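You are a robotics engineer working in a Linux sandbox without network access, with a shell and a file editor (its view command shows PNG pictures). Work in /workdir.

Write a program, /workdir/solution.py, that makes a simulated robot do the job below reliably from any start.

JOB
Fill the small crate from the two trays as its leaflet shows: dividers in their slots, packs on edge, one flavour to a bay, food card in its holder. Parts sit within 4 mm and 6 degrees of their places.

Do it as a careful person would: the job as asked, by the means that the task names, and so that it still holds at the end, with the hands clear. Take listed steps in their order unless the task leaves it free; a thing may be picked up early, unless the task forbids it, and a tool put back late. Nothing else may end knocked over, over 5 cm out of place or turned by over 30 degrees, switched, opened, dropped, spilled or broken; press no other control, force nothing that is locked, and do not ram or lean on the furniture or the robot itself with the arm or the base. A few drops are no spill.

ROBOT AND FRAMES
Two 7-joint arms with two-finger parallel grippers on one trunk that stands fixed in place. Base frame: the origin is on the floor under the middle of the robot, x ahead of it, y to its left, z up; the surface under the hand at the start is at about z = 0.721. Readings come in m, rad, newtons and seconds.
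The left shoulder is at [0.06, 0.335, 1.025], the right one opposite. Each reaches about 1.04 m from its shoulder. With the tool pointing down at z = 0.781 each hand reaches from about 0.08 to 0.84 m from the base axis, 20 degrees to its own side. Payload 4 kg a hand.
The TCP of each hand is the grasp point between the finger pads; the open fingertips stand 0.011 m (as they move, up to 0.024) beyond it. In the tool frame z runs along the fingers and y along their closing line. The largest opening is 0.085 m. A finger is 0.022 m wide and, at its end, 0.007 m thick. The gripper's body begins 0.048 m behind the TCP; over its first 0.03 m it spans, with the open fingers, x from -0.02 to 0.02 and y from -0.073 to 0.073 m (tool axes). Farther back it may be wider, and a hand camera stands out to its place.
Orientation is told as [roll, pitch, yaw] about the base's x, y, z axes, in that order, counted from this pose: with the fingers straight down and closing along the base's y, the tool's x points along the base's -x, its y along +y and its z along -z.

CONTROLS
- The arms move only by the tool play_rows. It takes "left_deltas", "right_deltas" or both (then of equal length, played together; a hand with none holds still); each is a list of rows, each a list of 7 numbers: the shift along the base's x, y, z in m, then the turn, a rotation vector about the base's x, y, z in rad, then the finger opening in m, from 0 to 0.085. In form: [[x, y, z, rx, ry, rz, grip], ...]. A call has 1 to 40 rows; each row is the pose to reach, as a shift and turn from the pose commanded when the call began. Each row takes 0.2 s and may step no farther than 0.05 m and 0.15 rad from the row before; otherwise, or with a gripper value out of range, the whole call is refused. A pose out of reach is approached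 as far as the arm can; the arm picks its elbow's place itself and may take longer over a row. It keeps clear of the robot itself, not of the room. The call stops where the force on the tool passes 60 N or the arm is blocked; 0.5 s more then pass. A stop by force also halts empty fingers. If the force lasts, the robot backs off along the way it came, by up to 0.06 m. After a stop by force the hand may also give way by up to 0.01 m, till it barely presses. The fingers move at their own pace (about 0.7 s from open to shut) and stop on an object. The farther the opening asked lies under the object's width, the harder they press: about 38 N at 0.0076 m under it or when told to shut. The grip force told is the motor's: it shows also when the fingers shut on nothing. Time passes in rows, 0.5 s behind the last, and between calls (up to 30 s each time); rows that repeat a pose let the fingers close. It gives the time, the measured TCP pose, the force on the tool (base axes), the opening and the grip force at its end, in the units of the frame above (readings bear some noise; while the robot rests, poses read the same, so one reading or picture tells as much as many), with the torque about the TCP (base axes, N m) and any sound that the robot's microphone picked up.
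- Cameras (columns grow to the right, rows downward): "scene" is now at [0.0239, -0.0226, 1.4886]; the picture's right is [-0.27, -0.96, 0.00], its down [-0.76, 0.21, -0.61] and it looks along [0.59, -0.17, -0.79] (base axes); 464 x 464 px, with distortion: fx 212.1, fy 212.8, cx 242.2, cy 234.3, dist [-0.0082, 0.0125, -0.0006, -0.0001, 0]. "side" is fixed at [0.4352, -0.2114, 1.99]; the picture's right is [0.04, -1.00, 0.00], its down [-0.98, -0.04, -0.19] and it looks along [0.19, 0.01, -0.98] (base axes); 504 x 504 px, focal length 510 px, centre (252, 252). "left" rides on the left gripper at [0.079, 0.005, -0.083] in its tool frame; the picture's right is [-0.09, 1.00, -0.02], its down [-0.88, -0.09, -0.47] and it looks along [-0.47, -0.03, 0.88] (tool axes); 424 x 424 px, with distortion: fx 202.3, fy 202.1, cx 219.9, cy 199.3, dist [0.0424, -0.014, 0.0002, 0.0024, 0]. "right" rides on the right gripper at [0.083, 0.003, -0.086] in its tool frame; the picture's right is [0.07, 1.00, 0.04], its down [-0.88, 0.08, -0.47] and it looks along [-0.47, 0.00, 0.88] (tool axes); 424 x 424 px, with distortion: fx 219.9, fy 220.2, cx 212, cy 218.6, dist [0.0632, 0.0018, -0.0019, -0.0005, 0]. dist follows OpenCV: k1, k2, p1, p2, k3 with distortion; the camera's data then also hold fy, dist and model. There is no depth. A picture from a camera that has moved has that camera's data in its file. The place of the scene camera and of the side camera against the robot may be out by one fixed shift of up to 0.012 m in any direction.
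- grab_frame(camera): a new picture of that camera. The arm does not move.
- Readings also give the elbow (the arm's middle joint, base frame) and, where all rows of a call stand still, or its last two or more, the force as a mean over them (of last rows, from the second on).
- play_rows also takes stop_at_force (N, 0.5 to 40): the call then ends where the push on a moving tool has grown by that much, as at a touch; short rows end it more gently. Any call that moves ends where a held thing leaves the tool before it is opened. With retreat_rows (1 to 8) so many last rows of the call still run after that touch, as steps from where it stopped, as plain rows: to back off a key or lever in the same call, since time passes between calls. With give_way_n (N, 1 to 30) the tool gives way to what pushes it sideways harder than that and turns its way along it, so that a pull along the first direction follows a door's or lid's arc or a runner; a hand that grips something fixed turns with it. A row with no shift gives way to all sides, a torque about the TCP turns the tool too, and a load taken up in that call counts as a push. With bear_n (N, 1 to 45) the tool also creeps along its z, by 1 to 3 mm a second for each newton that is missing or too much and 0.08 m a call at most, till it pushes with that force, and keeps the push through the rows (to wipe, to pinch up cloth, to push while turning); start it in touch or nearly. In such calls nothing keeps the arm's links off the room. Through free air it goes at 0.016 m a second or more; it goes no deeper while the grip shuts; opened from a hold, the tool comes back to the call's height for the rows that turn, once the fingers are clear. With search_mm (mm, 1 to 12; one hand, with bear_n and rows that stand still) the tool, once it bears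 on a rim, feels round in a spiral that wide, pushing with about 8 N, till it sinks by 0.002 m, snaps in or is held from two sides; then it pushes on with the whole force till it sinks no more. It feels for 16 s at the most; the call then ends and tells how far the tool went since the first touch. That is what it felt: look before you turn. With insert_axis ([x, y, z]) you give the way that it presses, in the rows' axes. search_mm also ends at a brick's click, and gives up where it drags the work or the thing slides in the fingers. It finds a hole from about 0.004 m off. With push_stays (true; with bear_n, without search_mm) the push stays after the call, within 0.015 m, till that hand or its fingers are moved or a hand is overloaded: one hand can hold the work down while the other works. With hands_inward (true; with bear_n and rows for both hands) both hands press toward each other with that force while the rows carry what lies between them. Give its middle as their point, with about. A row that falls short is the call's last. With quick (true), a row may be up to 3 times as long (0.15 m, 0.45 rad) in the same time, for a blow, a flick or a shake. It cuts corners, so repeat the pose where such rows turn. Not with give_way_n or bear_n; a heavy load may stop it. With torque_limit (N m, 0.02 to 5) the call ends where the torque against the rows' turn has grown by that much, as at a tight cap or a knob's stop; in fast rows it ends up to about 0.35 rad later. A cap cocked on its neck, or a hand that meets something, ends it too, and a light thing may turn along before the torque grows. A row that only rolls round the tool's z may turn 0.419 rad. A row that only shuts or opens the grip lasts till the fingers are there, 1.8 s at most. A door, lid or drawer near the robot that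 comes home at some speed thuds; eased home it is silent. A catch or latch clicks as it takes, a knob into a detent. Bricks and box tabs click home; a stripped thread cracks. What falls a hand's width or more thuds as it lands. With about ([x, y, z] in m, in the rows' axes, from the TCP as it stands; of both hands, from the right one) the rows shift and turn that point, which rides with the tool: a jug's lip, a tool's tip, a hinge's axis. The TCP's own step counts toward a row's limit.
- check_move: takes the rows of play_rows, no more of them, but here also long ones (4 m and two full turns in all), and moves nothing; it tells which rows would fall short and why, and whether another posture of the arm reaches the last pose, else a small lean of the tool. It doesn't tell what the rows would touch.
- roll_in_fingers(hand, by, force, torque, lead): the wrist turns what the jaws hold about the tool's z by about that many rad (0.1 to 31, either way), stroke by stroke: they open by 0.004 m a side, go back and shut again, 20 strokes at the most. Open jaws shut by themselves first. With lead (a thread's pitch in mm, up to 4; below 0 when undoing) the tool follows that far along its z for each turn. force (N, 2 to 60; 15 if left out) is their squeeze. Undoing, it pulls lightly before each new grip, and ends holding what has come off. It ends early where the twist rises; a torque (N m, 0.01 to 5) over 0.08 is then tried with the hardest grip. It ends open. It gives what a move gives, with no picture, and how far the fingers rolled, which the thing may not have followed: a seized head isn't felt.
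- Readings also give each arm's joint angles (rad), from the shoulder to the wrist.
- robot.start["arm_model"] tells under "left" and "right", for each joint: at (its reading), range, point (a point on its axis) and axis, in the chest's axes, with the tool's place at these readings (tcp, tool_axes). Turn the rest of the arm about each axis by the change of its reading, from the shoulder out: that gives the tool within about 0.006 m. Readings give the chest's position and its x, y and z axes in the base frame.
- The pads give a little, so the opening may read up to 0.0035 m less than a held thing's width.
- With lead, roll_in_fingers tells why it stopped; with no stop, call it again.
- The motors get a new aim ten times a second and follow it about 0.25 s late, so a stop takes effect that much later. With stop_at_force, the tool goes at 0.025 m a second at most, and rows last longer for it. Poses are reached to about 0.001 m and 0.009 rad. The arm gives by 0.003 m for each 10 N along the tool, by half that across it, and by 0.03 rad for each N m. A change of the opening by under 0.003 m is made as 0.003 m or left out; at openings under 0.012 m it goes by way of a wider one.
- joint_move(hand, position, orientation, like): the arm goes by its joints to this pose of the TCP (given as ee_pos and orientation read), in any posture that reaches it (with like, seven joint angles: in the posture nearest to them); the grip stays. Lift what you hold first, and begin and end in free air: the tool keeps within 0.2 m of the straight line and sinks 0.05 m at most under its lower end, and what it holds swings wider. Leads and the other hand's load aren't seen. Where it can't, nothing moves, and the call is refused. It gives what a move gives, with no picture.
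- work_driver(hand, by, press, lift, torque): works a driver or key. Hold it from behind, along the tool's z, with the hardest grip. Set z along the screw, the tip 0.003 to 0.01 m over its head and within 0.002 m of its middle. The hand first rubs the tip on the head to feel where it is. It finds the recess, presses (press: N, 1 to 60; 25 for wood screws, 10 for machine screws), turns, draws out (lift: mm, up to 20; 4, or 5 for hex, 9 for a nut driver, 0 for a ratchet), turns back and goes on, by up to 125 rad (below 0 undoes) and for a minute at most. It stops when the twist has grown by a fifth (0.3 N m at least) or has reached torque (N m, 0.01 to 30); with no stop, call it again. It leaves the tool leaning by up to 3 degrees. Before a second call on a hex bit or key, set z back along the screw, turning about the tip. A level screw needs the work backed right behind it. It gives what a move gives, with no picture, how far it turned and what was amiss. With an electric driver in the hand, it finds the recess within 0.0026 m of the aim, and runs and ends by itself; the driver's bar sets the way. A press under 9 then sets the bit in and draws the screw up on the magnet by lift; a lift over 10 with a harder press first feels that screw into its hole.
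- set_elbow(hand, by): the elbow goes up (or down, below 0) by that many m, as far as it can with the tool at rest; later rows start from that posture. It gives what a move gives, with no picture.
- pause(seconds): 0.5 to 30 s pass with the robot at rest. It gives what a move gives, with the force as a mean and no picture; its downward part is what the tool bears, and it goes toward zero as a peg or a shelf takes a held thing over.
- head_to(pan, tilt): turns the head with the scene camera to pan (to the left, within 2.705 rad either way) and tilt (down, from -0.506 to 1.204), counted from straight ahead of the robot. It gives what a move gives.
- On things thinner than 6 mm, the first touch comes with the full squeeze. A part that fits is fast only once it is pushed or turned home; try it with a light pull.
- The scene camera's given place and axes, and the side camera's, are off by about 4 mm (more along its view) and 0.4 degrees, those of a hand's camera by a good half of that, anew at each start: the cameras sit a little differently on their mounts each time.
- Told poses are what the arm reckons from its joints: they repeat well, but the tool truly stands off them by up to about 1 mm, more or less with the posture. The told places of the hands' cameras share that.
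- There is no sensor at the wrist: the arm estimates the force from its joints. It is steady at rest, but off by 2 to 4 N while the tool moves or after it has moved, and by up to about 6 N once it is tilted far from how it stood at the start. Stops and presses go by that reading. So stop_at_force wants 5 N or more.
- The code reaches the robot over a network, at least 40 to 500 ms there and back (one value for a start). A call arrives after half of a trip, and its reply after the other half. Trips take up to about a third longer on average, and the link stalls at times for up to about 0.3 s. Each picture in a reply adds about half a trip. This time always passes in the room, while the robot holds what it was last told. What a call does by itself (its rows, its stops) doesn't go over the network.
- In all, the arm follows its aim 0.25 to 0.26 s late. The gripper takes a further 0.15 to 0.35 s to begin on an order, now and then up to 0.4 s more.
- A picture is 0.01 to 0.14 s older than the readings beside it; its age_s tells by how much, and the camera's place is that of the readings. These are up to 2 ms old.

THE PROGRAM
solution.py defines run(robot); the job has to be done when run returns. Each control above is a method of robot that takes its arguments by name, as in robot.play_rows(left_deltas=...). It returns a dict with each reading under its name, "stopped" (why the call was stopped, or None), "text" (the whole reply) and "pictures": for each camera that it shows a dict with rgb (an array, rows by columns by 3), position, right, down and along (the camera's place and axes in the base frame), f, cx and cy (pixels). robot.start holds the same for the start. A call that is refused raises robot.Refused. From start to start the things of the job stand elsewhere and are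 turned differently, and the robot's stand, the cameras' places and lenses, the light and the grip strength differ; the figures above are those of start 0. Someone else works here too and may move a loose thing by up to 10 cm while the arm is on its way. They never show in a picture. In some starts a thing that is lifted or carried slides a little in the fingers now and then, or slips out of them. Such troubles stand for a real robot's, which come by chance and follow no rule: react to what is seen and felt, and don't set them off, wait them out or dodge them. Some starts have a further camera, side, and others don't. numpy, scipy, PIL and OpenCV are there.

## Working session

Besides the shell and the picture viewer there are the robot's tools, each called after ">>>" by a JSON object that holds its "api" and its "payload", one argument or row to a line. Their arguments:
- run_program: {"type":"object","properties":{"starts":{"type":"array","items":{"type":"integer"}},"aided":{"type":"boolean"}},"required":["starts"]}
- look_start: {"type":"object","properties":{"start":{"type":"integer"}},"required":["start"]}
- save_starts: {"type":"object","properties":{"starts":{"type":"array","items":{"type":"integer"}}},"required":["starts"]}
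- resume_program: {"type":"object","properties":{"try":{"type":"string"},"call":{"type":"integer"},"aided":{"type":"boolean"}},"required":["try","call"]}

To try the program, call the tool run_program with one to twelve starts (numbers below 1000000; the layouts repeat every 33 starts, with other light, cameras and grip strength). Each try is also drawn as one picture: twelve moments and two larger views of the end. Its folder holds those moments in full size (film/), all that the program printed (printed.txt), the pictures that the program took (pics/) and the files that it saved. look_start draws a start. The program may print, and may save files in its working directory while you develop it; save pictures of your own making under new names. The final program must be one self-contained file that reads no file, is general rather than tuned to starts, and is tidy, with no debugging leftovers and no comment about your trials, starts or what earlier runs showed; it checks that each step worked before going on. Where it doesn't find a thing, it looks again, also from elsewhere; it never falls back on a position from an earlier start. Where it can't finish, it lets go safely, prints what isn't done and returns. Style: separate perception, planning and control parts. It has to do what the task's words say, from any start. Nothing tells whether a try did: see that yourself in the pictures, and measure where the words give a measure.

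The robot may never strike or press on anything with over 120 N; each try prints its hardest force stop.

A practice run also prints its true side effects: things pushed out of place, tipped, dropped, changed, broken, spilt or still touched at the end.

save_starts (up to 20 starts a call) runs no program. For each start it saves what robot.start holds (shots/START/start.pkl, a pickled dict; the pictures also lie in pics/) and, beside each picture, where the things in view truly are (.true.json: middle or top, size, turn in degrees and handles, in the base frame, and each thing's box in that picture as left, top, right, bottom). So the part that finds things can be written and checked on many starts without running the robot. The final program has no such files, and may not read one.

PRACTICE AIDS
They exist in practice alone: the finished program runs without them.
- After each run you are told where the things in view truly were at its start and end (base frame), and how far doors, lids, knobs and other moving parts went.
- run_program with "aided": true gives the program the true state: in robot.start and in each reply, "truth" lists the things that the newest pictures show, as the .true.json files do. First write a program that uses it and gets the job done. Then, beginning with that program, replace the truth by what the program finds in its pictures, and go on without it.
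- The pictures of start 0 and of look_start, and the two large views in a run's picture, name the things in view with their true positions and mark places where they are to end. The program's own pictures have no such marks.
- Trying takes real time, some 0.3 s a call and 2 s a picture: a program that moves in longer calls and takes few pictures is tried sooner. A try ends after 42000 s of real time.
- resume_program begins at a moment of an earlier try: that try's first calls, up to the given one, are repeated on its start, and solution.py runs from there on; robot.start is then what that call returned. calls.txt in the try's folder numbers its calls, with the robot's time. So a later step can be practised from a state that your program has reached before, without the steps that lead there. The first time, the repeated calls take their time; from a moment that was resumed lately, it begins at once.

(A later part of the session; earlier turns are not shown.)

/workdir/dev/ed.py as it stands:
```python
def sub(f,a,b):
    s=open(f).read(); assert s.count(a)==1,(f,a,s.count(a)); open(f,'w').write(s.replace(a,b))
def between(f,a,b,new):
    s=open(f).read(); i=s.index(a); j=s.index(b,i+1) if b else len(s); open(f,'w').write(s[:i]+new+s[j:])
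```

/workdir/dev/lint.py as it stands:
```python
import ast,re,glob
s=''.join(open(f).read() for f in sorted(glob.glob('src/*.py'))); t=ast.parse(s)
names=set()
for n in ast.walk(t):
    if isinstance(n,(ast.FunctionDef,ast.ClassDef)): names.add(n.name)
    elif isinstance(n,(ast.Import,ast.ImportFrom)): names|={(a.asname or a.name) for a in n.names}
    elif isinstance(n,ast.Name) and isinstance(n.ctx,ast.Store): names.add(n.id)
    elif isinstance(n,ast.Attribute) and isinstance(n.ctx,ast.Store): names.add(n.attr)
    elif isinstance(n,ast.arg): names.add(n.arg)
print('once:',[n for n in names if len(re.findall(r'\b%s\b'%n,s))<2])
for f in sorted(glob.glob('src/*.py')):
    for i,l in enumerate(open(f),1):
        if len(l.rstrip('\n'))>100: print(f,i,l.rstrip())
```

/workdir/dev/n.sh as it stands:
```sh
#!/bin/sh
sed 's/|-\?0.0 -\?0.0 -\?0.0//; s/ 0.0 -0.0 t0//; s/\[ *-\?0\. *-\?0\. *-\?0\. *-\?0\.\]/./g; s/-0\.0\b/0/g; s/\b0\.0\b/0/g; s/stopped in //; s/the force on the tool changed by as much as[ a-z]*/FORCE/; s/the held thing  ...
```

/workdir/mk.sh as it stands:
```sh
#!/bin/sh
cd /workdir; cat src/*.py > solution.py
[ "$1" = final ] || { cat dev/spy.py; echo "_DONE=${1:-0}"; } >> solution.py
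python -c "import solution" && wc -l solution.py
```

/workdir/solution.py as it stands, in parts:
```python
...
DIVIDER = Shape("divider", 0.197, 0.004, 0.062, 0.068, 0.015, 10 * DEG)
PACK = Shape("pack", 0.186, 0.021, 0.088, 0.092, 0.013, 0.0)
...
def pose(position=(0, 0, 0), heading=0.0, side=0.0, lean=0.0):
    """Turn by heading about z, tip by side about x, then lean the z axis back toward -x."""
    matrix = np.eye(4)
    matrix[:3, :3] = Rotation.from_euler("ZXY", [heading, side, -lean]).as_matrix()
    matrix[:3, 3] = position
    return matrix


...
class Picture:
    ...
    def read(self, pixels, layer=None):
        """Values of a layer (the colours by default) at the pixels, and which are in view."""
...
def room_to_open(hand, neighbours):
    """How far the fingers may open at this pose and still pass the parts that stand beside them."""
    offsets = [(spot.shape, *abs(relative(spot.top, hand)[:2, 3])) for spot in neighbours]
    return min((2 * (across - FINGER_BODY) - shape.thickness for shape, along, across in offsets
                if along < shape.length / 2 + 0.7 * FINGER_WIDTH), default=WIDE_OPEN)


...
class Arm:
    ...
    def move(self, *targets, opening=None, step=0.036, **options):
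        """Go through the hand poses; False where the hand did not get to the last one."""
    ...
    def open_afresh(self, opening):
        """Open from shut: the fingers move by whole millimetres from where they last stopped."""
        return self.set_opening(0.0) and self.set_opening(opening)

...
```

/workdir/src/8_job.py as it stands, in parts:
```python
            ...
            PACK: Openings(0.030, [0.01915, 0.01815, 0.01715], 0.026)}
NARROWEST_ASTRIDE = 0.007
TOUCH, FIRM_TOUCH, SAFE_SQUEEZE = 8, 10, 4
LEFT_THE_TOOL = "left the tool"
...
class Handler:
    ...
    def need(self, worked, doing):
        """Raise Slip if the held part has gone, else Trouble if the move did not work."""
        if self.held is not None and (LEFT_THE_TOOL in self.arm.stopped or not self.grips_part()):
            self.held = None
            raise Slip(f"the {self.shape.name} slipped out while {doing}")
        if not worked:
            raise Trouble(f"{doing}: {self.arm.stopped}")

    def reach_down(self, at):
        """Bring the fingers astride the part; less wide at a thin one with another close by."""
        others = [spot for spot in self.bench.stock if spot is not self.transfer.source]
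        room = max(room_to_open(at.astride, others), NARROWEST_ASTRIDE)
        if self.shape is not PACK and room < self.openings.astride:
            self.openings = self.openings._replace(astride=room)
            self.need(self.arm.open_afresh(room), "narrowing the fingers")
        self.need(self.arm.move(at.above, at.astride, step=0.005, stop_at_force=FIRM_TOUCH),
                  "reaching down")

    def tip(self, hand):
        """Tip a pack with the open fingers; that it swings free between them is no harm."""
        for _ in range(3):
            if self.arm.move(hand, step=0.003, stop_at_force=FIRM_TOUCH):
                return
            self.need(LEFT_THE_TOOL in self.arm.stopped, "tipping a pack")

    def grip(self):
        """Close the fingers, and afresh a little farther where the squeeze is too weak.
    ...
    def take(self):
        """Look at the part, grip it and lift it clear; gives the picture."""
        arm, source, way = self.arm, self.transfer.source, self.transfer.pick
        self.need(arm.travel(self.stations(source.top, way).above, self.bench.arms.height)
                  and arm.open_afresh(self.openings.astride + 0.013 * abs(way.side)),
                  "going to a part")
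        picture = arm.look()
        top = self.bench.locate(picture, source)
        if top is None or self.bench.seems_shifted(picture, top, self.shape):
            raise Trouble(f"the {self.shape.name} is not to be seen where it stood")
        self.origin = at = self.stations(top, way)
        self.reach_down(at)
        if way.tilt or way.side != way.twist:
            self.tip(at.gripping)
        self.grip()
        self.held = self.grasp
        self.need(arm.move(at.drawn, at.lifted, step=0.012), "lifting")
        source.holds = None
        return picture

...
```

```bash
cd /workdir && tail -n +12 runs/059_start712/notes.txt | dev/n.sh | head -40
```

```text
 food card -210.9 8.8 76.0|92.4 0 0 TRUE food -0.3 0 -0.2|-0.2
 pandan 55.6 348.9 108.7|89.4 0 0 TRUE pand 0.6 -0.6 1.1|-0.2
T call 49 t 833.7 pandan right lean 45 [ 0. -25. -0. -25.] . [ 56. 349.] > [ 0. 54.]
 locate #22 1.8 0 0|-0.2 0 0 s0.86 TRUE pand -1.3 -0.7 1.1 t0
 grip 19.1: 20.1/3.8 
 grip 18.1: 20.1/6.1 
 crate #23 True 0.8 0.9 0|-0.1 0 0 128 64
 held #23 0 0.2 -6.9|0.1 0 0.1 sc 0.77 w 19.2 f 4 TRUE pand -0.3 -0.5 -6.4|0.2 0.1 0 t1
 held #24 0 0.2 -7.0|0.2 0 0.1 sc 0.77 w 19.2 f 4 TRUE pand 0 -0.2 -5.9|0.2 0.2 0 t1
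 crate #25 True -0.1 0 0 143 42
 locate #25 pandan pack 3 0.2 0.6 0|0.2 0 0 s0.81 TRUE pand -0.3 -1.5 -0.2 t0
Traceback (most recent call last):
 File "solution.py", line 1731, in run
 try: _run(_Spy(robot))
 ~~~~^^^^^^^^^^^^^
 File "solution.py", line 1640, in run
 fill_crate(bench)
 ~~~~~~~~~~^^^^^^^
 File "solution.py", line 1619, in fill_crate
 fill(bench, place)
 ~~~~^^^^^^^^^^^^^^
 File "solution.py", line 1750, in fill
 if p.wants!='pandan': raise RuntimeError('enough')
 ^^^^^^^^^^^^^^^^^^^^^^^^^^^^
RuntimeError: enough

joints [-0.2 0.4 0.4 0.3 -1.4 0.2 -1.2] [ 1. 1.4 1.5 1.7 -0.1 1.8 2.1]
end t 881.4 cpu 26.269797096 err [(0.005, [0.64, 0.25, 0.79, 0.27]), (0.036, [0.48, 0.21, 1.05, 0.33])]
```

```bash
cd /workdir && ./mk.sh && python dev/lint.py
```

```text
1736 solution.py
once: ['run']
```

>>> {"api": "run_program", "payload": {
  "starts": [708,741,774,738,752],
  "aided": true
}}

```text
start 708: the program ran to its end; ended at 1038 s after 369 calls; force stops 0; side effects: none; picture: runs/060_start708/film.png
truly, at the start (base frame, m): small blue crate middle [0.645, 0.011, 0.767], turned -87.0 degrees; card divider middle [0.483, 0.111, 0.754], turned -87.0 degrees; card divider middle [0.483, -0.1, 0.754], turned 92.0 degrees; card divider middle [0.454, 0.109, 0.754], turned -87.0 degrees; card divider middle [0.465, -0.106, 0.754], turned 93.0 degrees; food card middle [0.43, 0.0, 0.758], turned 93.0 degrees; vanilla tray pack middle [0.428, 0.345, 0.765], turned -87.0 degrees; strawberry tray pack middle [0.468, 0.347, 0.765], turned -87.0 degrees; pandan tray pack middle [0.508, 0.349, 0.765], turned -87.0 degrees; chocolate tray pack middle [0.548, 0.351, 0.765], turned -87.0 degrees; strawberry tray pack middle [0.588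, 0.353, 0.765], turned -87.0 degrees; orange tray pack middle [0.628, 0.355, 0.765], turned -87.0 degrees; vanilla tray pack middle [0.507, -0.334, 0.765], turned 89.0 degrees; pandan tray pack middle [0.587, -0.334, 0.765], turned 89.0 degrees; chocolate tray pack middle [0.667, 0.357, 0.765], turned 94.0 degrees; pandan tray pack middle [0.467, -0.334, 0.765], turned 90.0 degrees
truly, at the end (base frame, m): small blue crate middle [0.645, 0.011, 0.767], turned -87.0 degrees; card divider middle [0.648, 0.049, 0.752], turned -177.0 degrees; card divider middle [0.656, -0.106, 0.752], turned 3.0 degrees; card divider middle [0.645, 0.128, 0.752], turned -177.0 degrees; card divider middle [0.652, -0.028, 0.752], turned 3.0 degrees; food card middle [0.534, 0.005, 0.804], turned -87.0 degrees; vanilla tray pack middle [0.649, 0.034, 0.765], turned -177.0 degrees; strawberry tray pack middle [0.641, 0.191, 0.765], turned -177.0 degrees; pandan tray pack middle [0.645, 0.112, 0.765], turned -177.0 degrees; chocolate tray pack middle [0.654, -0.066, 0.765], turned -177.0 degrees; strawberry tray pack middle [0.642, 0.167, 0.765], turned -177.0 degrees; orange tray pack middle [0.66, -0.17, 0.765], turned -177.0 degrees; vanilla tray pack middle [0.65, 0.01, 0.765], turned 3.0 degrees; pandan tray pack middle [0.646, 0.064, 0.765], turned 3.0 degrees; chocolate tray pack middle [0.656, -0.09, 0.765], turned 3.0 degrees; pandan tray pack middle [0.645, 0.089, 0.765], turned 3.0 degrees
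The crate is filled.

start 741: the program ran to its end; ended at 1058 s after 389 calls; force stops 0; side effects: none; picture: runs/060_start741/film.png
truly, at the start (base frame, m): small blue crate middle [0.645, 0.011, 0.767], turned -87.0 degrees; card divider middle [0.483, 0.111, 0.754], turned -87.0 degrees; card divider middle [0.483, -0.1, 0.754], turned 92.0 degrees; card divider middle [0.454, 0.109, 0.754], turned -87.0 degrees; card divider middle [0.465, -0.106, 0.754], turned 93.0 degrees; food card middle [0.43, 0.0, 0.758], turned 93.0 degrees; vanilla tray pack middle [0.428, 0.345, 0.765], turned -87.0 degrees; strawberry tray pack middle [0.468, 0.347, 0.765], turned -87.0 degrees; pandan tray pack middle [0.508, 0.349, 0.765], turned -87.0 degrees; chocolate tray pack middle [0.548, 0.351, 0.765], turned -87.0 degrees; strawberry tray pack middle [0.588, 0.353, 0.765], turned -87.0 degrees; orange tray pack middle [0.628, 0.355, 0.765], turned -87.0 degrees; vanilla tray pack middle [0.507, -0.334, 0.765], turned 89.0 degrees; pandan tray pack middle [0.587, -0.334, 0.765], turned 89.0 degrees; chocolate tray pack middle [0.667, 0.357, 0.765], turned 94.0 degrees; pandan tray pack middle [0.467, -0.334, 0.765], turned 90.0 degrees
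truly, at the end (base frame, m): small blue crate middle [0.645, 0.011, 0.767], turned -87.0 degrees; card divider middle [0.648, 0.05, 0.752], turned -177.0 degrees; card divider middle [0.656, -0.106, 0.752], turned 3.0 degrees; card divider middle [0.643, 0.127, 0.752], turned -177.0 degrees; card divider middle [0.652, -0.028, 0.752], turned 3.0 degrees; food card middle [0.532, 0.005, 0.804], turned -87.0 degrees; vanilla tray pack middle [0.649, 0.035, 0.765], turned -178.0 degrees; strawberry tray pack middle [0.641, 0.191, 0.765], turned -177.0 degrees; pandan tray pack middle [0.644, 0.113, 0.765], turned -177.0 degrees; chocolate tray pack middle [0.654, -0.068, 0.765], turned -177.0 degrees; strawberry tray pack middle [0.643, 0.167, 0.765], turned -177.0 degrees; orange tray pack middle [0.658, -0.169, 0.765], turned -177.0 degrees; vanilla tray pack middle [0.65, 0.011, 0.765], turned 3.0 degrees; pandan tray pack middle [0.647, 0.064, 0.765], turned 3.0 degrees; chocolate tray pack middle [0.655, -0.091, 0.765], turned 3.0 degrees; pandan tray pack middle [0.645, 0.089, 0.765], turned 3.0 degrees
chocolate pack 1: the pack slipped out while lifting
food card: the food card slipped out while lifting
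The crate is filled.

start 774: the program ran to its end; ended at 993 s after 373 calls; force stops 0; side effects: none; picture: runs/060_start774/film.png
truly, at the start (base frame, m): small blue crate middle [0.645, 0.011, 0.767], turned -87.0 degrees; card divider middle [0.483, 0.111, 0.754], turned -87.0 degrees; card divider middle [0.483, -0.1, 0.754], turned 92.0 degrees; card divider middle [0.454, 0.109, 0.754], turned -87.0 degrees; card divider middle [0.465, -0.106, 0.754], turned 93.0 degrees; food card middle [0.43, 0.0, 0.758], turned 93.0 degrees; vanilla tray pack middle [0.428, 0.345, 0.765], turned -87.0 degrees; strawberry tray pack middle [0.468, 0.347, 0.765], turned -87.0 degrees; pandan tray pack middle [0.508, 0.349, 0.765], turned -87.0 degrees; chocolate tray pack middle [0.548, 0.351, 0.765], turned -87.0 degrees; strawberry tray pack middle [0.588, 0.353, 0.765], turned -87.0 degrees; orange tray pack middle [0.628, 0.355, 0.765], turned -87.0 degrees; vanilla tray pack middle [0.507, -0.334, 0.765], turned 89.0 degrees; pandan tray pack middle [0.587, -0.334, 0.765], turned 89.0 degrees; chocolate tray pack middle [0.667, 0.357, 0.765], turned 94.0 degrees; pandan tray pack middle [0.467, -0.334, 0.765], turned 90.0 degrees
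truly, at the end (base frame, m): small blue crate middle [0.645, 0.011, 0.767], turned -87.0 degrees; card divider middle [0.648, 0.05, 0.752], turned -177.0 degrees; card divider middle [0.656, -0.105, 0.752], turned 3.0 degrees; card divider middle [0.644, 0.128, 0.752], turned -177.0 degrees; card divider middle [0.652, -0.028, 0.752], turned 3.0 degrees; food card middle [0.533, 0.005, 0.804], turned -87.0 degrees; vanilla tray pack middle [0.649, 0.035, 0.765], turned -177.0 degrees; strawberry tray pack middle [0.641, 0.191, 0.765], turned -177.0 degrees; pandan tray pack middle [0.645, 0.113, 0.765], turned -177.0 degrees; chocolate tray pack middle [0.653, -0.066, 0.765], turned -177.0 degrees; strawberry tray pack middle [0.642, 0.167, 0.765], turned -177.0 degrees; orange tray pack middle [0.658, -0.169, 0.765], turned -177.0 degrees; vanilla tray pack middle [0.649, 0.011, 0.765], turned 3.0 degrees; pandan tray pack middle [0.648, 0.066, 0.765], turned 2.0 degrees; chocolate tray pack middle [0.653, -0.091, 0.765], turned 3.0 degrees; pandan tray pack middle [0.647, 0.09, 0.765], turned 3.0 degrees
The crate is filled.

start 738: the program ran to its end; ended at 990 s after 380 calls; force stops 0; side effects: none; picture: runs/060_start738/film.png
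truly, at the start (base frame, m): small blue crate middle [0.597, 0.099, 0.769], turned -77.0 degrees; card divider middle [0.42, 0.168, 0.756], turned -77.0 degrees; card divider middle [0.469, -0.042, 0.756], turned 103.0 degrees; card divider middle [0.391, 0.161, 0.756], turned -77.0 degrees; card divider middle [0.441, -0.049, 0.756], turned 103.0 degrees; food card middle [0.404, 0.042, 0.76], turned 103.0 degrees; vanilla tray pack middle [0.32, 0.392, 0.767], turned -73.0 degrees; strawberry tray pack middle [0.358, 0.403, 0.767], turned -73.0 degrees; pandan tray pack middle [0.397, 0.415, 0.767], turned -73.0 degrees; chocolate tray pack middle [0.435, 0.427, 0.767], turned -73.0 degrees; strawberry tray pack middle [0.473, 0.439, 0.767], turned -73.0 degrees; orange tray pack middle [0.511, 0.451, 0.767], turned -73.0 degrees; vanilla tray pack middle [0.487, -0.284, 0.767], turned -73.0 degrees; pandan tray pack middle [0.588, 0.475, 0.767], turned 107.0 degrees; chocolate tray pack middle [0.564, -0.261, 0.767], turned 107.0 degrees; pandan tray pack middle [0.526, -0.273, 0.767], turned 107.0 degrees
truly, at the end (base frame, m): small blue crate middle [0.597, 0.099, 0.769], turned -77.0 degrees; card divider middle [0.593, 0.138, 0.754], turned 13.0 degrees; card divider middle [0.629, -0.014, 0.754], turned 13.0 degrees; card divider middle [0.575, 0.214, 0.754], turned 13.0 degrees; card divider middle [0.611, 0.062, 0.754], turned -167.0 degrees; food card middle [0.488, 0.073, 0.806], turned 103.0 degrees; vanilla tray pack middle [0.597, 0.123, 0.767], turned -167.0 degrees; strawberry tray pack middle [0.56, 0.275, 0.767], turned -167.0 degrees; pandan tray pack middle [0.579, 0.199, 0.767], turned -167.0 degrees; chocolate tray pack middle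 [0.614, 0.047, 0.767], turned -167.0 degrees; strawberry tray pack middle [0.567, 0.251, 0.767], turned -167.0 degrees; orange tray pack middle [0.632, -0.03, 0.767], turned -167.0 degrees; vanilla tray pack middle [0.601, 0.099, 0.767], turned -167.0 degrees; pandan tray pack middle [0.584, 0.175, 0.767], turned 13.0 degrees; chocolate tray pack middle [0.62, 0.024, 0.767], turned 13.0 degrees; pandan tray pack middle [0.59, 0.152, 0.767], turned 13.0 degrees
pandan pack 2: the pack slipped out while lifting
The crate is filled.

start 752: the program ran to its end; ended at 1189 s after 418 calls; force stops 0; side effects: none; picture: runs/060_start752/film.png
truly, at the start (base frame, m): small blue crate middle [0.724, 0.162, 0.778], turned -80.0 degrees; card divider middle [0.54, 0.246, 0.765], turned 100.0 degrees; card divider middle [0.577, 0.033, 0.765], turned 100.0 degrees; card divider middle [0.512, 0.241, 0.765], turned 100.0 degrees; card divider middle [0.529, 0.031, 0.765], turned 100.0 degrees; food card middle [0.495, 0.125, 0.769], turned 100.0 degrees; vanilla tray pack middle [0.458, 0.487, 0.776], turned -81.0 degrees; strawberry tray pack middle [0.498, 0.494, 0.776], turned -81.0 degrees; pandan tray pack middle [0.537, 0.5, 0.776], turned -81.0 degrees; chocolate tray pack middle [0.577, 0.506, 0.776], turned -81.0 degrees; strawberry tray pack middle [0.616, 0.512, 0.776], turned -81.0 degrees; orange tray pack middle [0.656, 0.519, 0.776], turned -81.0 degrees; vanilla tray pack middle [0.735, 0.531, 0.776], turned -81.0 degrees; pandan tray pack middle [0.695, 0.525, 0.776], turned -81.0 degrees; chocolate tray pack middle [0.729, -0.179, 0.776], turned 104.0 degrees; pandan tray pack middle [0.652, -0.199, 0.776], turned -74.0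 degrees
truly, at the end (base frame, m): small blue crate middle [0.724, 0.162, 0.778], turned -80.0 degrees; card divider middle [0.722, 0.202, 0.763], turned 10.0 degrees; card divider middle [0.75, 0.048, 0.763], turned 11.0 degrees; card divider middle [0.708, 0.279, 0.763], turned 10.0 degrees; card divider middle [0.735, 0.125, 0.763], turned -169.0 degrees; food card middle [0.614, 0.143, 0.815], turned -80.0 degrees; vanilla tray pack middle [0.725, 0.187, 0.776], turned -170.0 degrees; strawberry tray pack middle [0.696, 0.34, 0.776], turned -170.0 degrees; pandan tray pack middle [0.71, 0.264, 0.776], turned -170.0 degrees; chocolate tray pack middle [0.738, 0.11, 0.776], turned -170.0 degrees; strawberry tray pack middle [0.701, 0.318, 0.776], turned -170.0 degrees; orange tray pack middle [0.752, 0.034, 0.776], turned -170.0 degrees; vanilla tray pack middle [0.729, 0.164, 0.776], turned -170.0 degrees; pandan tray pack middle [0.715, 0.24, 0.776], turned -170.0 degrees; chocolate tray pack middle [0.746, 0.063, 0.776], turned 10.0 degrees; pandan tray pack middle [0.718, 0.216, 0.776], turned 11.0 degrees
The crate is filled.
```

```bash
cd /workdir; for s in 708 741 774 738 752; do echo == $s; grep -h "^  !\|PRINT\|JOINT" runs/060_start$s/notes.txt | dev/n.sh | head -12; done; cat dev/meas.py
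```

```text
== 708
PRINT The crate is filled.
== 741
 ! 260 right t 715.3 row 5 (right hand): the held thing left the tool; the commanded [] [0.5, 0.8, -0.6] tip [-120. -339. 141.]
PRINT chocolate pack 1: the pack slipped out while lifting
 ! 362 left t 982.6 row 6 (left hand): SLIP [] [-2.1, 2.6, -0.5] tip [-218. 8. 140.]
PRINT food card: the food card slipped out while lifting
 ! 375 left t 1013.8 row 6 (left hand): FORCE[] [0.5, 3.7, 0] tip [-116. -5. 177.]
PRINT The crate is filled.
== 774
 ! 357 left t 947.7 row 5 (left hand): FORCE[] [2.3, -0.7, 2.4] tip [-116. -9. 177.]
PRINT The crate is filled.
== 738
 ! 180 left t 479.6 row 7 (left hand): SLIP [] [-0.4, 0.8, 1.1] tip [ 73. 369. 160.]
PRINT pandan pack 2: the pack slipped out while lifting
PRINT The crate is filled.
== 752
PRINT The crate is filled.
import sys,numpy as np
K='DDDDFvspcsovpcp'; B=dict(s=156,p=78,v=0,c=-78,o=-156)
for line in sys.stdin:
    s,rest=line.split(':'); A=np.array([[float(x) for x in t.split()] for t in rest.split(',')]); h=A[0,2]+90; c,n=np.cos(np.radians(h)),np.sin(np.radians(h))
    E=[];T=[]
    for k,a in zip(K,A[1:]):
        d=a[:2]-A[0,:2]; x,y=c*d[0]+n*d[1]-4,-n*d[0]+c*d[1]
        P=[(0,v) for v in(117,39,-39,-117)] if k=='D' else [(-116.5,0)] if k=='F' else [(0,B[k]+j*24.3) for j in(-1,0,1)]
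        E.append(min(np.hypot(x-p,y-q) for p,q in P)); T.append(abs((a[2]-h+45)%90-45))
    print(s,len(E),'worst %.1f mm (%s), %d deg'%(max(E),K[np.argmax(E)],max(T)))
```

```bash
cd /workdir && cat src/1_picture.py
```

```text
# ======================================================================================
# Perception: pictures and the crate
# ======================================================================================

class Picture:
    """A camera picture that can be read at points of the room."""

    def __init__(self, data, hand=None, opening=0.0, mount=np.zeros(6), white=np.ones(3)):
        self.rgb = np.asarray(data["rgb"], np.float32)
        self.focal = np.array([data["f"], data.get("fy", data["f"])])
        self.centre = np.array([data["cx"], data["cy"]]) - 0.5
        self.dist = data.get("dist", (0, 0, 0, 0, 0))
        self.told = pose(data["position"])
        axes = np.array([data["right"], data["down"], data["along"]]).T
        self.told[:3, :3] = Rotation.from_matrix(axes).as_matrix()
        self.hand, self.white = hand, white
        self.set_mount(mount)
        self.clear = np.ones(self.rgb.shape[:2], np.float32)
        if hand is not None:
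            self._mask_gripper(opening)

    @cached_property
    def grey(self):
        return np.log(cv2.GaussianBlur(self.rgb[..., :2].mean(-1), (0, 0), 0.5) + 20)

    def set_mount(self, mount):
        """Correct the told camera pose by a shift and a rotation vector in its own axes."""
        error = pose(mount[:3])
        error[:3, :3] = Rotation.from_rotvec(mount[3:]).as_matrix()
        self.camera = self.told @ error

    def _mask_gripper(self, opening):
        gap = opening / 2 - 0.001
        tip = 0.013 * (opening / WIDE_OPEN) ** 3 - 0.003
        finger = [(0.013, gap, tip), (0.013, gap + 0.012, tip),
                  (0.016, gap, 0.045), (0.016, gap + 0.016, 0.045)]
        links = [(0.018, gap, tip + 0.036), (0.018, gap + 0.036, tip + 0.04),
                 (0.022, gap - 0.002, 0.09), (0.022, 0.08, 0.095), (0.022, 0.075, 0.065)]
        palm = [(0.02, 0.0, 0.078), (0.02, 0.05, 0.078), (0.035, 0.0, 0.11), (0.035, 0.05, 0.11)]
        for piece, mirror in product((finger, links, palm), (1, -1)):
            corners = [(x * flip, y * mirror, z) for x, y, z in piece for flip in (1, -1)]
            self._mask(apply(self.hand, corners))

    def _mask(self, corners):
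        pixels = self.project(corners, limit=np.inf).clip(-5000, 5000)
        cv2.fillConvexPoly(self.clear, cv2.convexHull(pixels.round().astype(np.int32)), 0)

    def past(self, held, shape):
        """The same picture without what a part hides that has this pose in the hand."""
        picture = copy(self)
        picture.clear = self.clear.copy()
        half = np.array([shape.length / 2 + 0.008, shape.thickness / 2 + 0.002])
        corners = [(*half * (x, y), z)
                   for x, y, z in product((1, -1), (1, -1), (0.002, -shape.height - 0.01))]
        picture._mask(apply(self.hand @ held, corners))
        return picture

    def project(self, points, limit=3.0):
        local = (points - self.camera[:3, 3]) @ self.camera[:3, :3]
        depth = np.maximum(local[..., 2], 1e-3)
        x, y = local[..., 0] / depth, local[..., 1] / depth
        k1, k2, p1, p2, k3 = self.dist
        square = x * x + y * y
        r = np.minimum(square, 3.0)
        gain = 1 + r * (k1 + r * (k2 + r * k3))
        pixels = np.stack([x * gain + 2 * p1 * x * y + p2 * (r + 2 * x * x),
                           y * gain + p1 * (r + 2 * y * y) + 2 * p2 * x * y], -1)
        pixels = pixels * self.focal + self.centre
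        pixels[square > limit] = -1000
        return pixels

    def read(self, pixels, layer=None):
        """Values of a layer (the colours by default) at the pixels, and which are in view."""
        layer = self.rgb if layer is None else layer
        flat = pixels.reshape(-1, 2).astype(np.float32)
        count = len(flat)
        flat = np.pad(flat, ((0, -count % 1024), (0, 0))).reshape(-1, 1024, 2)
        values = cv2.remap(layer, flat, None, cv2.INTER_LINEAR)
        clear = cv2.remap(self.clear, flat, None, cv2.INTER_LINEAR)
        shape = pixels.shape[:-1]
        return (values.reshape(-1, *layer.shape[2:])[:count].reshape(shape + layer.shape[2:]),
                clear.ravel()[:count].reshape(shape) > 0.99)

    def sample(self, points, layer=None):
        return self.read(self.project(points), layer)


def blueness(rgb):
    excess = (rgb[..., 2] - rgb[..., :2].max(-1)) / (rgb[..., 2] + 20)
    return np.clip((excess - 0.10) / 0.2, 0, 1).astype(np.float32)


def rim_outline(half, step):
    """Points along the straight parts of a rim edge, with their outward normals."""
    points, normals = [], []
    for axis, sign in product((0, 1), (-1, 1)):
        for along in span(RIM_INNER[1 - axis] - 0.006, step):
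            point, normal = [along, along, RIM_HEIGHT], [0, 0, 0]
            point[axis], normal[axis] = sign * half[axis], sign
            points.append(point)
            normals.append(normal)
    return np.array(points), np.array(normals, float)


def search_crate(pictures, guess, reach, turn, step, heights=(0.0,)):
    """The pose near the guess whose rim is blue and whose surroundings are not, and its score."""
    edge, normals = rim_outline(RIM_OUTER, 0.025)
    on_rim, beside = edge - normals * max(0.006, step), edge + normals * max(0.006, 1.5 * step)
    shifts = np.concatenate([grid(span(reach[0], step), span(reach[1], step), z).reshape(-1, 3)
                             for z in heights])
    layers = [blueness(cv2.GaussianBlur(p.rgb, (0, 0), 0.8)) for p in pictures]
    best = (-np.inf, guess)
    for angle in span(turn, step / 0.25):
        turned = guess @ pose(heading=angle)
        score = 0
        for picture, layer in zip(pictures, layers):
            wall_shows = ((relative(turned, picture.camera)[:3, 3] - edge) * normals).sum(1) > 0
            probes = np.stack([on_rim, np.where(wall_shows[:, None], beside * (1, 1, 0), beside)])
            blue, seen = picture.sample(apply(turned, probes) + shifts[:, None, None], layer)
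            score = score + ((blue[:, 0] - blue[:, 1]) * seen.all(1)).mean(1)
        index = score.argmax()
        if score[index] > best[0]:
            best = (score[index], shifted(turned, shifts[index]))
    return best[1], best[0] / len(pictures)


class Rim:
    """Fits the crate's pose, and if asked the cameras' mounts, to the rim's two top edges."""

    def __init__(self):
        outer, outer_normals = rim_outline(RIM_OUTER, 0.005)
        inner, inner_normals = rim_outline(RIM_INNER, 0.005)
        self.points = np.concatenate([outer, inner])
        self.off_rim = np.concatenate([outer_normals, -inner_normals])
        self.is_outer = np.arange(len(self.points)) < len(outer)
        self.along = np.cross(self.off_rim, (0, 0, 1))

    def distinct(self, picture, crate):
        """False for the outer edges that merge with the blue wall under them."""
        to_camera = relative(crate, picture.camera)[:3, 3] - self.points
        return ~self.is_outer | ((to_camera * self.off_rim).sum(1) <= 0)

    def count(self, indices):
        """How many of these points lie on the long sides and how many on the short ones."""
        long_side = self.off_rim[indices, 0] != 0
        return np.array([long_side.sum(), (~long_side).sum()])

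    def in_view(self, picture, crate):
        """The count of the edge points that the picture's camera could see."""
        seen = [picture.sample(apply(crate, self.points + self.off_rim * side))[1]
                for side in (-0.007, 0.007)]
        return self.count(seen[0] & seen[1] & self.distinct(picture, crate))

    def edges(self, picture, crate, window):
        """Indices of the edge points found, their pixels and the edge's normals there."""
        points = apply(crate, self.points)
        pixels = picture.project(points)
        tangent = picture.project(apply(crate, self.points + self.along * 1e-3)) - pixels
        off_rim = picture.project(apply(crate, self.points + self.off_rim * 1e-3)) - pixels
        normal = tangent[:, ::-1] * (1, -1) / (np.linalg.norm(tangent, axis=1)[:, None] + 1e-9)
        normal *= np.sign((normal * off_rim).sum(1))[:, None]
        steps = span(window + 2, 0.5)
        profile, seen = picture.read(pixels[:, None] + normal[:, None] * steps[:, None],
                                     cv2.GaussianBlur(picture.rgb, (0, 0), 0.7))
        slope = np.linalg.norm(profile[:, 2:] - profile[:, :-2], axis=-1)
        slope[:, :3] = slope[:, -3:] = 0
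        rows, peak = np.arange(len(points)), slope.argmax(1).clip(3, slope.shape[1] - 4)
        before, top, after = (slope[rows, peak + k] for k in (-1, 0, 1))
        offset = steps[peak + 1] + 0.25 * (before - after) / (before - 2 * top + after - 1e-6)
        good = (seen.all(1) & (top > 8) & (before > 0) & (after > 0)
                & (blueness(profile[rows, peak - 3]) > 0.3) & self.distinct(picture, crate))
        return np.flatnonzero(good), (pixels + normal * offset[:, None])[good], normal[good]

    def errors(self, picture, crate, edges):
        indices, pixels, normals = edges
        return ((picture.project(apply(crate, self.points[indices])) - pixels) * normals).sum(1)

    def support(self, picture, crate):
        """The count of the edge points that lie where the pose has them."""
        edges = self.edges(picture, crate, 3)
        return self.count(edges[0][abs(self.errors(picture, crate, edges)) < 0.8])

    def _solve(self, sightings, spread, windows, first=0.0):
        """The unknowns, each likely within its spread, that make the rim agree with the pictures.

        sightings(unknowns) gives pairs of a picture and the crate's pose.
        """
        def residuals(values, found):
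            return np.concatenate([self.errors(*pair, edges) for pair, edges
                                   in zip(sightings(values * spread), found)] + [values])

        values = first / np.array(spread)
        for window in windows:
            found = [self.edges(*pair, window) for pair in sightings(values * spread)]
            values = least_squares(residuals, values, args=(found,), loss="soft_l1", f_scale=0.3,
                                   xtol=1e-4, ftol=1e-5, max_nfev=25).x
        return values * spread

    def fit(self, picture, crate, windows):
        """The crate's pose at the same height, seeking its edges within the windows' pixels."""
        def moved(values):
            return crate @ pose((*values[:2], 0), values[2])

        return moved(self._solve(lambda values: [(picture, moved(values))],
                                 (0.02, 0.02, 5 * DEG), windows))

    def calibrate(self, groups, crate):
        """The crate's pose, the mount of each group's camera, and the share of the rim that fits.

        Each arm may stand a little off its told poses, so it gets a shift of its own. The fit
        starts from several heights and leaves the pictures with the best mounts.
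        """
        def unpack(values):
            return crate @ pose(values[:3], values[3]), values[4:].reshape(len(groups), -1)

        def sightings(values):
            fitted, arms = unpack(values)
            for group, arm in zip(groups, arms):
                for picture in group:
                    picture.set_mount(arm[:6])
                    yield picture, shifted(fitted, arm[6:])

        def share(values):
            return np.percentile([self.support(*pair).sum() / max(self.in_view(*pair).sum(), 1)
                                  for pair in sightings(values)], 20)

        arm_spread = [0.004] * 3 + [0.4 * DEG] * 3 + [0.0005] * 3
        spread = [0.02] * 3 + [5 * DEG] + arm_spread * len(groups)
        best = max((self._solve(sightings, spread, (6, 4, 3, 2, 2), np.eye(len(spread))[2] * height)
                    for height in (-0.003, 0.002, 0.007)), key=share)
        fitted, arms = unpack(best)
        return fitted, arms[:, :6], share(best)


RIM = Rim()
```

```bash
cd /workdir && cp -r src dev/src_v60 && python - <<'E'
exec(open('dev/ed.py').read())
between('src/8_job.py','    def reach_down(self, at):','    def tip(self, hand):','''    def reach_down(self, at):
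        """Bring the fingers astride the part; gives by how much they stay short of their depth.

        At a thin part with another close by they open less wide, and may get only their ends in.
        """
        arm, others = self.arm, set(self.bench.stock) - {self.transfer.source}
        room = max(room_to_open(at.astride, others), NARROWEST_ASTRIDE)
        hemmed_in = self.shape is not PACK and room < self.openings.astride
        if hemmed_in:
            self.openings = self.openings._replace(astride=room)
            self.need(arm.open_afresh(room), "narrowing the fingers")
        if arm.move(at.above, at.astride, step=0.005, stop_at_force=FIRM_TOUCH):
            return 0.0
        short = (arm.hand - at.astride)[2, 3]
        self.need(hemmed_in and self.shape.grip_depth - short > LEAST_DEPTH, "reaching down")
        return short

''')
sub('src/8_job.py',"NARROWEST_ASTRIDE = 0.007\n","NARROWEST_ASTRIDE, LEAST_DEPTH = 0.007, 0.003\n")
sub('src/8_job.py',"        self.reach_down(at)\n","        short = self.reach_down(at)\n")
sub('src/8_job.py',"        self.held = self.grasp\n","        self.held = self.grasp @ pose((0, 0, -short))\n")
E
cat > dev/h_shallow.py <<'E'

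NARROWEST_ASTRIDE=0.013
_fill=fill
def fill(b,p):
    if p.shape is not DIVIDER: raise RuntimeError('enough')
    _fill(b,p)
E
./mk.sh; cat dev/h_shallow.py >> solution.py
```

```text
1743 solution.py
```

>>> {"api": "run_program", "payload": {
  "starts": [708,774],
  "aided": true
}}

```text
start 708: the program ran to its end; ended at 2044 s after 612 calls; force stops 0; side effects: none; picture: runs/061_start708/film.png
truly, at the start (base frame, m): small blue crate middle [0.645, 0.011, 0.767], turned -87.0 degrees; card divider middle [0.483, 0.111, 0.754], turned -87.0 degrees; card divider middle [0.483, -0.1, 0.754], turned 92.0 degrees; card divider middle [0.454, 0.109, 0.754], turned -87.0 degrees; card divider middle [0.465, -0.106, 0.754], turned 93.0 degrees; food card middle [0.43, 0.0, 0.758], turned 93.0 degrees; vanilla tray pack middle [0.428, 0.345, 0.765], turned -87.0 degrees; strawberry tray pack middle [0.468, 0.347, 0.765], turned -87.0 degrees; pandan tray pack middle [0.508, 0.349, 0.765], turned -87.0 degrees; chocolate tray pack middle [0.548, 0.351, 0.765], turned -87.0 degrees; strawberry tray pack middle [0.588, 0.353, 0.765], turned -87.0 degrees; orange tray pack middle [0.628, 0.355, 0.765], turned -87.0 degrees; vanilla tray pack middle [0.507, -0.334, 0.765], turned 89.0 degrees; pandan tray pack middle [0.587, -0.334, 0.765], turned 89.0 degrees; chocolate tray pack middle [0.667, 0.357, 0.765], turned 94.0 degrees; pandan tray pack middle [0.467, -0.334, 0.765], turned 90.0 degrees
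truly, at the end (base frame, m): small blue crate middle [0.645, 0.011, 0.767], turned -87.0 degrees; card divider middle [0.648, 0.05, 0.752], turned -177.0 degrees; card divider middle [0.469, -0.1, 0.751], turned 93.0 degrees; card divider middle [0.645, 0.128, 0.752], turned -177.0 degrees; card divider middle [0.652, -0.027, 0.752], turned 3.0 degrees; food card middle [0.43, 0.0, 0.758], turned 93.0 degrees; vanilla tray pack middle [0.428, 0.345, 0.765], turned -87.0 degrees; strawberry tray pack middle [0.468, 0.347, 0.765], turned -87.0 degrees; pandan tray pack middle [0.508, 0.349, 0.765], turned -87.0 degrees; chocolate tray pack middle [0.548, 0.351, 0.765], turned -87.0 degrees; strawberry tray pack middle [0.588, 0.353, 0.765], turned -87.0 degrees; orange tray pack middle [0.628, 0.355, 0.765], turned -87.0 degrees; vanilla tray pack middle [0.507, -0.334, 0.765], turned 89.0 degrees; pandan tray pack middle [0.587, -0.334, 0.765], turned 89.0 degrees; chocolate tray pack middle [0.667, 0.357, 0.765], turned 94.0 degrees; pandan tray pack middle [0.467, -0.334, 0.765], turned 90.0 degrees
divider 4: the fingers did not close on the divider
divider 4: no such part is seen within reach
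divider 4: no such part is seen within reach
divider 4: no such part is seen within reach
divider 4: no such part is seen within reach
divider 4: no such part is seen within reach
Stopped: divider 4 could not be placed
Not in place: divider 4, strawberry pack 1, strawberry pack 2, strawberry pack 3, pandan pack 1, pandan pack 2

start 774: the program ran to its end; ended at 1962 s after 612 calls; force stops 0; side effects: none; picture: runs/061_start774/film.png
truly, at the start (base frame, m): small blue crate middle [0.645, 0.011, 0.767], turned -87.0 degrees; card divider middle [0.483, 0.111, 0.754], turned -87.0 degrees; card divider middle [0.483, -0.1, 0.754], turned 92.0 degrees; card divider middle [0.454, 0.109, 0.754], turned -87.0 degrees; card divider middle [0.465, -0.106, 0.754], turned 93.0 degrees; food card middle [0.43, 0.0, 0.758], turned 93.0 degrees; vanilla tray pack middle [0.428, 0.345, 0.765], turned -87.0 degrees; strawberry tray pack middle [0.468, 0.347, 0.765], turned -87.0 degrees; pandan tray pack middle [0.508, 0.349, 0.765], turned -87.0 degrees; chocolate tray pack middle [0.548, 0.351, 0.765], turned -87.0 degrees; strawberry tray pack middle [0.588, 0.353, 0.765], turned -87.0 degrees; orange tray pack middle [0.628, 0.355, 0.765], turned -87.0 degrees; vanilla tray pack middle [0.507, -0.334, 0.765], turned 89.0 degrees; pandan tray pack middle [0.587, -0.334, 0.765], turned 89.0 degrees; chocolate tray pack middle [0.667, 0.357, 0.765], turned 94.0 degrees; pandan tray pack middle [0.467, -0.334, 0.765], turned 90.0 degrees
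truly, at the end (base frame, m): small blue crate middle [0.645, 0.011, 0.767], turned -87.0 degrees; card divider middle [0.648, 0.05, 0.752], turned -177.0 degrees; card divider middle [0.467, -0.1, 0.751], turned 93.0 degrees; card divider middle [0.644, 0.128, 0.752], turned -177.0 degrees; card divider middle [0.652, -0.027, 0.752], turned 3.0 degrees; food card middle [0.429, 0.0, 0.758], turned 93.0 degrees; vanilla tray pack middle [0.428, 0.345, 0.765], turned -87.0 degrees; strawberry tray pack middle [0.468, 0.347, 0.765], turned -87.0 degrees; pandan tray pack middle [0.508, 0.349, 0.765], turned -87.0 degrees; chocolate tray pack middle [0.548, 0.351, 0.765], turned -87.0 degrees; strawberry tray pack middle [0.588, 0.353, 0.765], turned -87.0 degrees; orange tray pack middle [0.628, 0.355, 0.765], turned -87.0 degrees; vanilla tray pack middle [0.507, -0.334, 0.765], turned 89.0 degrees; pandan tray pack middle [0.587, -0.334, 0.765], turned 89.0 degrees; chocolate tray pack middle [0.667, 0.357, 0.765], turned 94.0 degrees; pandan tray pack middle [0.467, -0.334, 0.765], turned 90.0 degrees
divider 4: the fingers did not close on the divider
divider 4: no such part is seen within reach
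divider 4: no such part is seen within reach
divider 4: no such part is seen within reach
divider 4: no such part is seen within reach
divider 4: no such part is seen within reach
Stopped: divider 4 could not be placed
Not in place: divider 4, strawberry pack 1, strawberry pack 2, strawberry pack 3, pandan pack 1, pandan pack 2
```

```bash
cd /workdir && for s in 708 774; do echo == $s; grep -v "^    \|crate #\|File\|\^" runs/061_start$s/notes.txt | dev/n.sh | head -24; done
```

```text
== 708
calib share 0.81
survey t 151.8 crate 649.4 10.8 716.9|2.9 0 0 [ 0.8 -1.3 -2.4 0. 0. -0.1] [ 1.3 1.5 2.5 -0.1 0.1 -0. ]
T call 51 t 163.1 divider left lean 10 . . [-190. 108.] > [ -0. 117.]
 locate #22 0 0.5 0 TRUE card 0 -0.4 0.1|0.1
 held #23 0 0 0 w 4.0 f 40 TRUE card 0.3 -0.1 0.1|-0.1 0 0.1 t0
 locate #24 divider 1 0 0 0 TRUE card 1.0 0.4 0.1|0.1
T call 66 t 203.7 divider left lean 10 . . [-161. 108.] > [ 0. 39.]
 locate #25 0 0 0 TRUE card 1.0 -0.4 0.1|0.1
 held #26 -0.5 0 0 w 4.0 f 40 TRUE card 0.7 0.6 0|0.1 0.1 -0.2 t0
 locate #27 divider 2 0 0 0 TRUE card 0.8 0.6 0.1|0.1
T call 82 t 250.4 divider right lean 10 . . [-190. -107.] > [ -0. -39.]
 locate #28 0 0 0 TRUE card 0.2 0.1 0.1|0.1
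 ! 89 right t 269.5 row 13 (right hand): FORCE[] [0.5, -0.2, 3.9] tip [-188. -111. 88.]
 held #29 -0.5 0 -11.1 w 4.0 f 40 TRUE card -1.0 0.3 -9.6|-0.2 -0.2 -0.1 t1
 locate #30 divider 3 0 0.5 0|-0.6 0 0 TRUE card -0.2 0.5 0.1|0.7
T call 99 t 295.1 divider right lean 10 . . [-172. -103.] > [ -0. -117.]
 locate #31 0.1 -3.5 0|1.2 0 0 TRUE card 1.0 18.1 -2.9|0.1 0 0 t32
PRINT divider 4: the fingers did not close on the divider
calib share 0.80
 locate #43 divider 4 NONE
 locate #44 divider 4 NONE
 locate #45 divider 4 NONE
 locate #46 divider 4 NONE
 locate #47 divider 4 NONE
== 774
calib share 0.84
survey t 145.3 crate 649.5 11.3 717.1|2.8 0 0 [ 4.1 0.6 -2.7 -0. -0.1 0. ] [-0.9 1.1 2.6 0.1 -0.3 0.6]
T call 51 t 156.7 divider left lean 10 . . [-190. 107.] > [ -0. 117.]
 locate #22 0 0.5 0|-0.6 0 0 TRUE card -0.4 -0.5 -0.1|0.8
 held #23 -1.0 0 0 w 4.0 f 36 TRUE card -0.7 0.2 0.1|-0.1 -0.1 0.1 t0
 locate #24 divider 1 0 0.5 0|-0.6 0 0 TRUE card 0.8 -0.1 -0.1|0.8
T call 66 t 195.2 divider left lean 10 . . [-161. 109.] > [ 0. 39.]
 locate #25 0 0.5 0|-0.6 0 0 TRUE card -1.3 0.4 -0.1|0.8
 held #26 -2.0 0 0 w 4.0 f 36 TRUE card -2.0 0.2 0.7|0.3 -0.1 -0.2 t0
 locate #27 divider 2 0 0.5 0|-0.6 0 0 TRUE card 0.9 -0.3 -0.1|0.8
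T call 82 t 239.4 divider right lean 10 ahead 11 . . [-189. -108.] > [ -0. -39.]
 locate #28 0 1.0 0 TRUE card 0.4 1.0 -0.1|0.2
 ! 89 right t 257.8 row 13 (right hand): FORCE[] [0.4, 2.0, 2.9] tip [-190. -101. 88.]
 held #29 0.7 0 -11.4 w 4.0 f 36 TRUE card 0.1 -0.4 -11.1|0.2
 locate #30 divider 3 0 0 0 TRUE card -0.4 0 -0.1|0.3
T call 99 t 282.0 divider right lean 10 ahead 11 . . [-172. -103.] > [ 0. -117.]
 locate #31 0 -2.0 0 TRUE card -0.2 18.6 -3.1|0.8 0 0 t32
PRINT divider 4: the fingers did not close on the divider
calib share 0.85
 locate #43 divider 4 NONE
 locate #44 divider 4 NONE
 locate #45 divider 4 NONE
 locate #46 divider 4 NONE
 locate #47 divider 4 NONE
```

```bash
cd /workdir && cp dev/src_v60/*.py src/ && python dev/lint.py && ./mk.sh final && cp solution.py dev/solution_v60.py && diff dev/solution_v53.py solution.py; grep -n "open(\|truth\|pickle" solution.py
```

```text
once: ['run']
1646 solution.py
52a53
> FINGER_BODY = 0.013  # A finger's thickness behind its thin end.
778a780,786
> def room_to_open(hand, neighbours):
>     """How far the fingers may open at this pose and still pass the parts that stand beside them."""
>     offsets = [(spot.shape, *abs(relative(spot.top, hand)[:2, 3])) for spot in neighbours]
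>     return min((2 * (across - FINGER_BODY) - shape.thickness for shape, along, across in offsets
>                 if along < shape.length / 2 + 0.7 * FINGER_WIDTH), default=WIDE_OPEN)
> 
> 
801c809
<     HEMMED_IN, FREE_TO_TIP, STANDING_FREE = (8, 4, 2), (28, 11, 12), (22, 0, 16)
---
>     HEMMED_IN, FREE_TO_TIP, STANDING_FREE = (8, 4, 2), (28, 11, 12), (28, 0, 28)
1377a1386
> NARROWEST_ASTRIDE = 0.007
1421a1431,1440
>     def reach_down(self, at):
>         """Bring the fingers astride the part; less wide at a thin one with another close by."""
>         others = [spot for spot in self.bench.stock if spot is not self.transfer.source]
>         room = max(room_to_open(at.astride, others), NARROWEST_ASTRIDE)
>         if self.shape is not PACK and room < self.openings.astride:
>             self.openings = self.openings._replace(astride=room)
>             self.need(self.arm.open_afresh(room), "narrowing the fingers")
>         self.need(self.arm.move(at.above, at.astride, step=0.005, stop_at_force=FIRM_TOUCH),
>                   "reaching down")
> 
1455,1456c1474
<         self.need(arm.move(at.above, at.astride, step=0.005, stop_at_force=FIRM_TOUCH),
<                   "reaching down")
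---
>         self.reach_down(at)
780:def room_to_open(hand, neighbours):
1434:        room = max(room_to_open(at.astride, others), NARROWEST_ASTRIDE)
```

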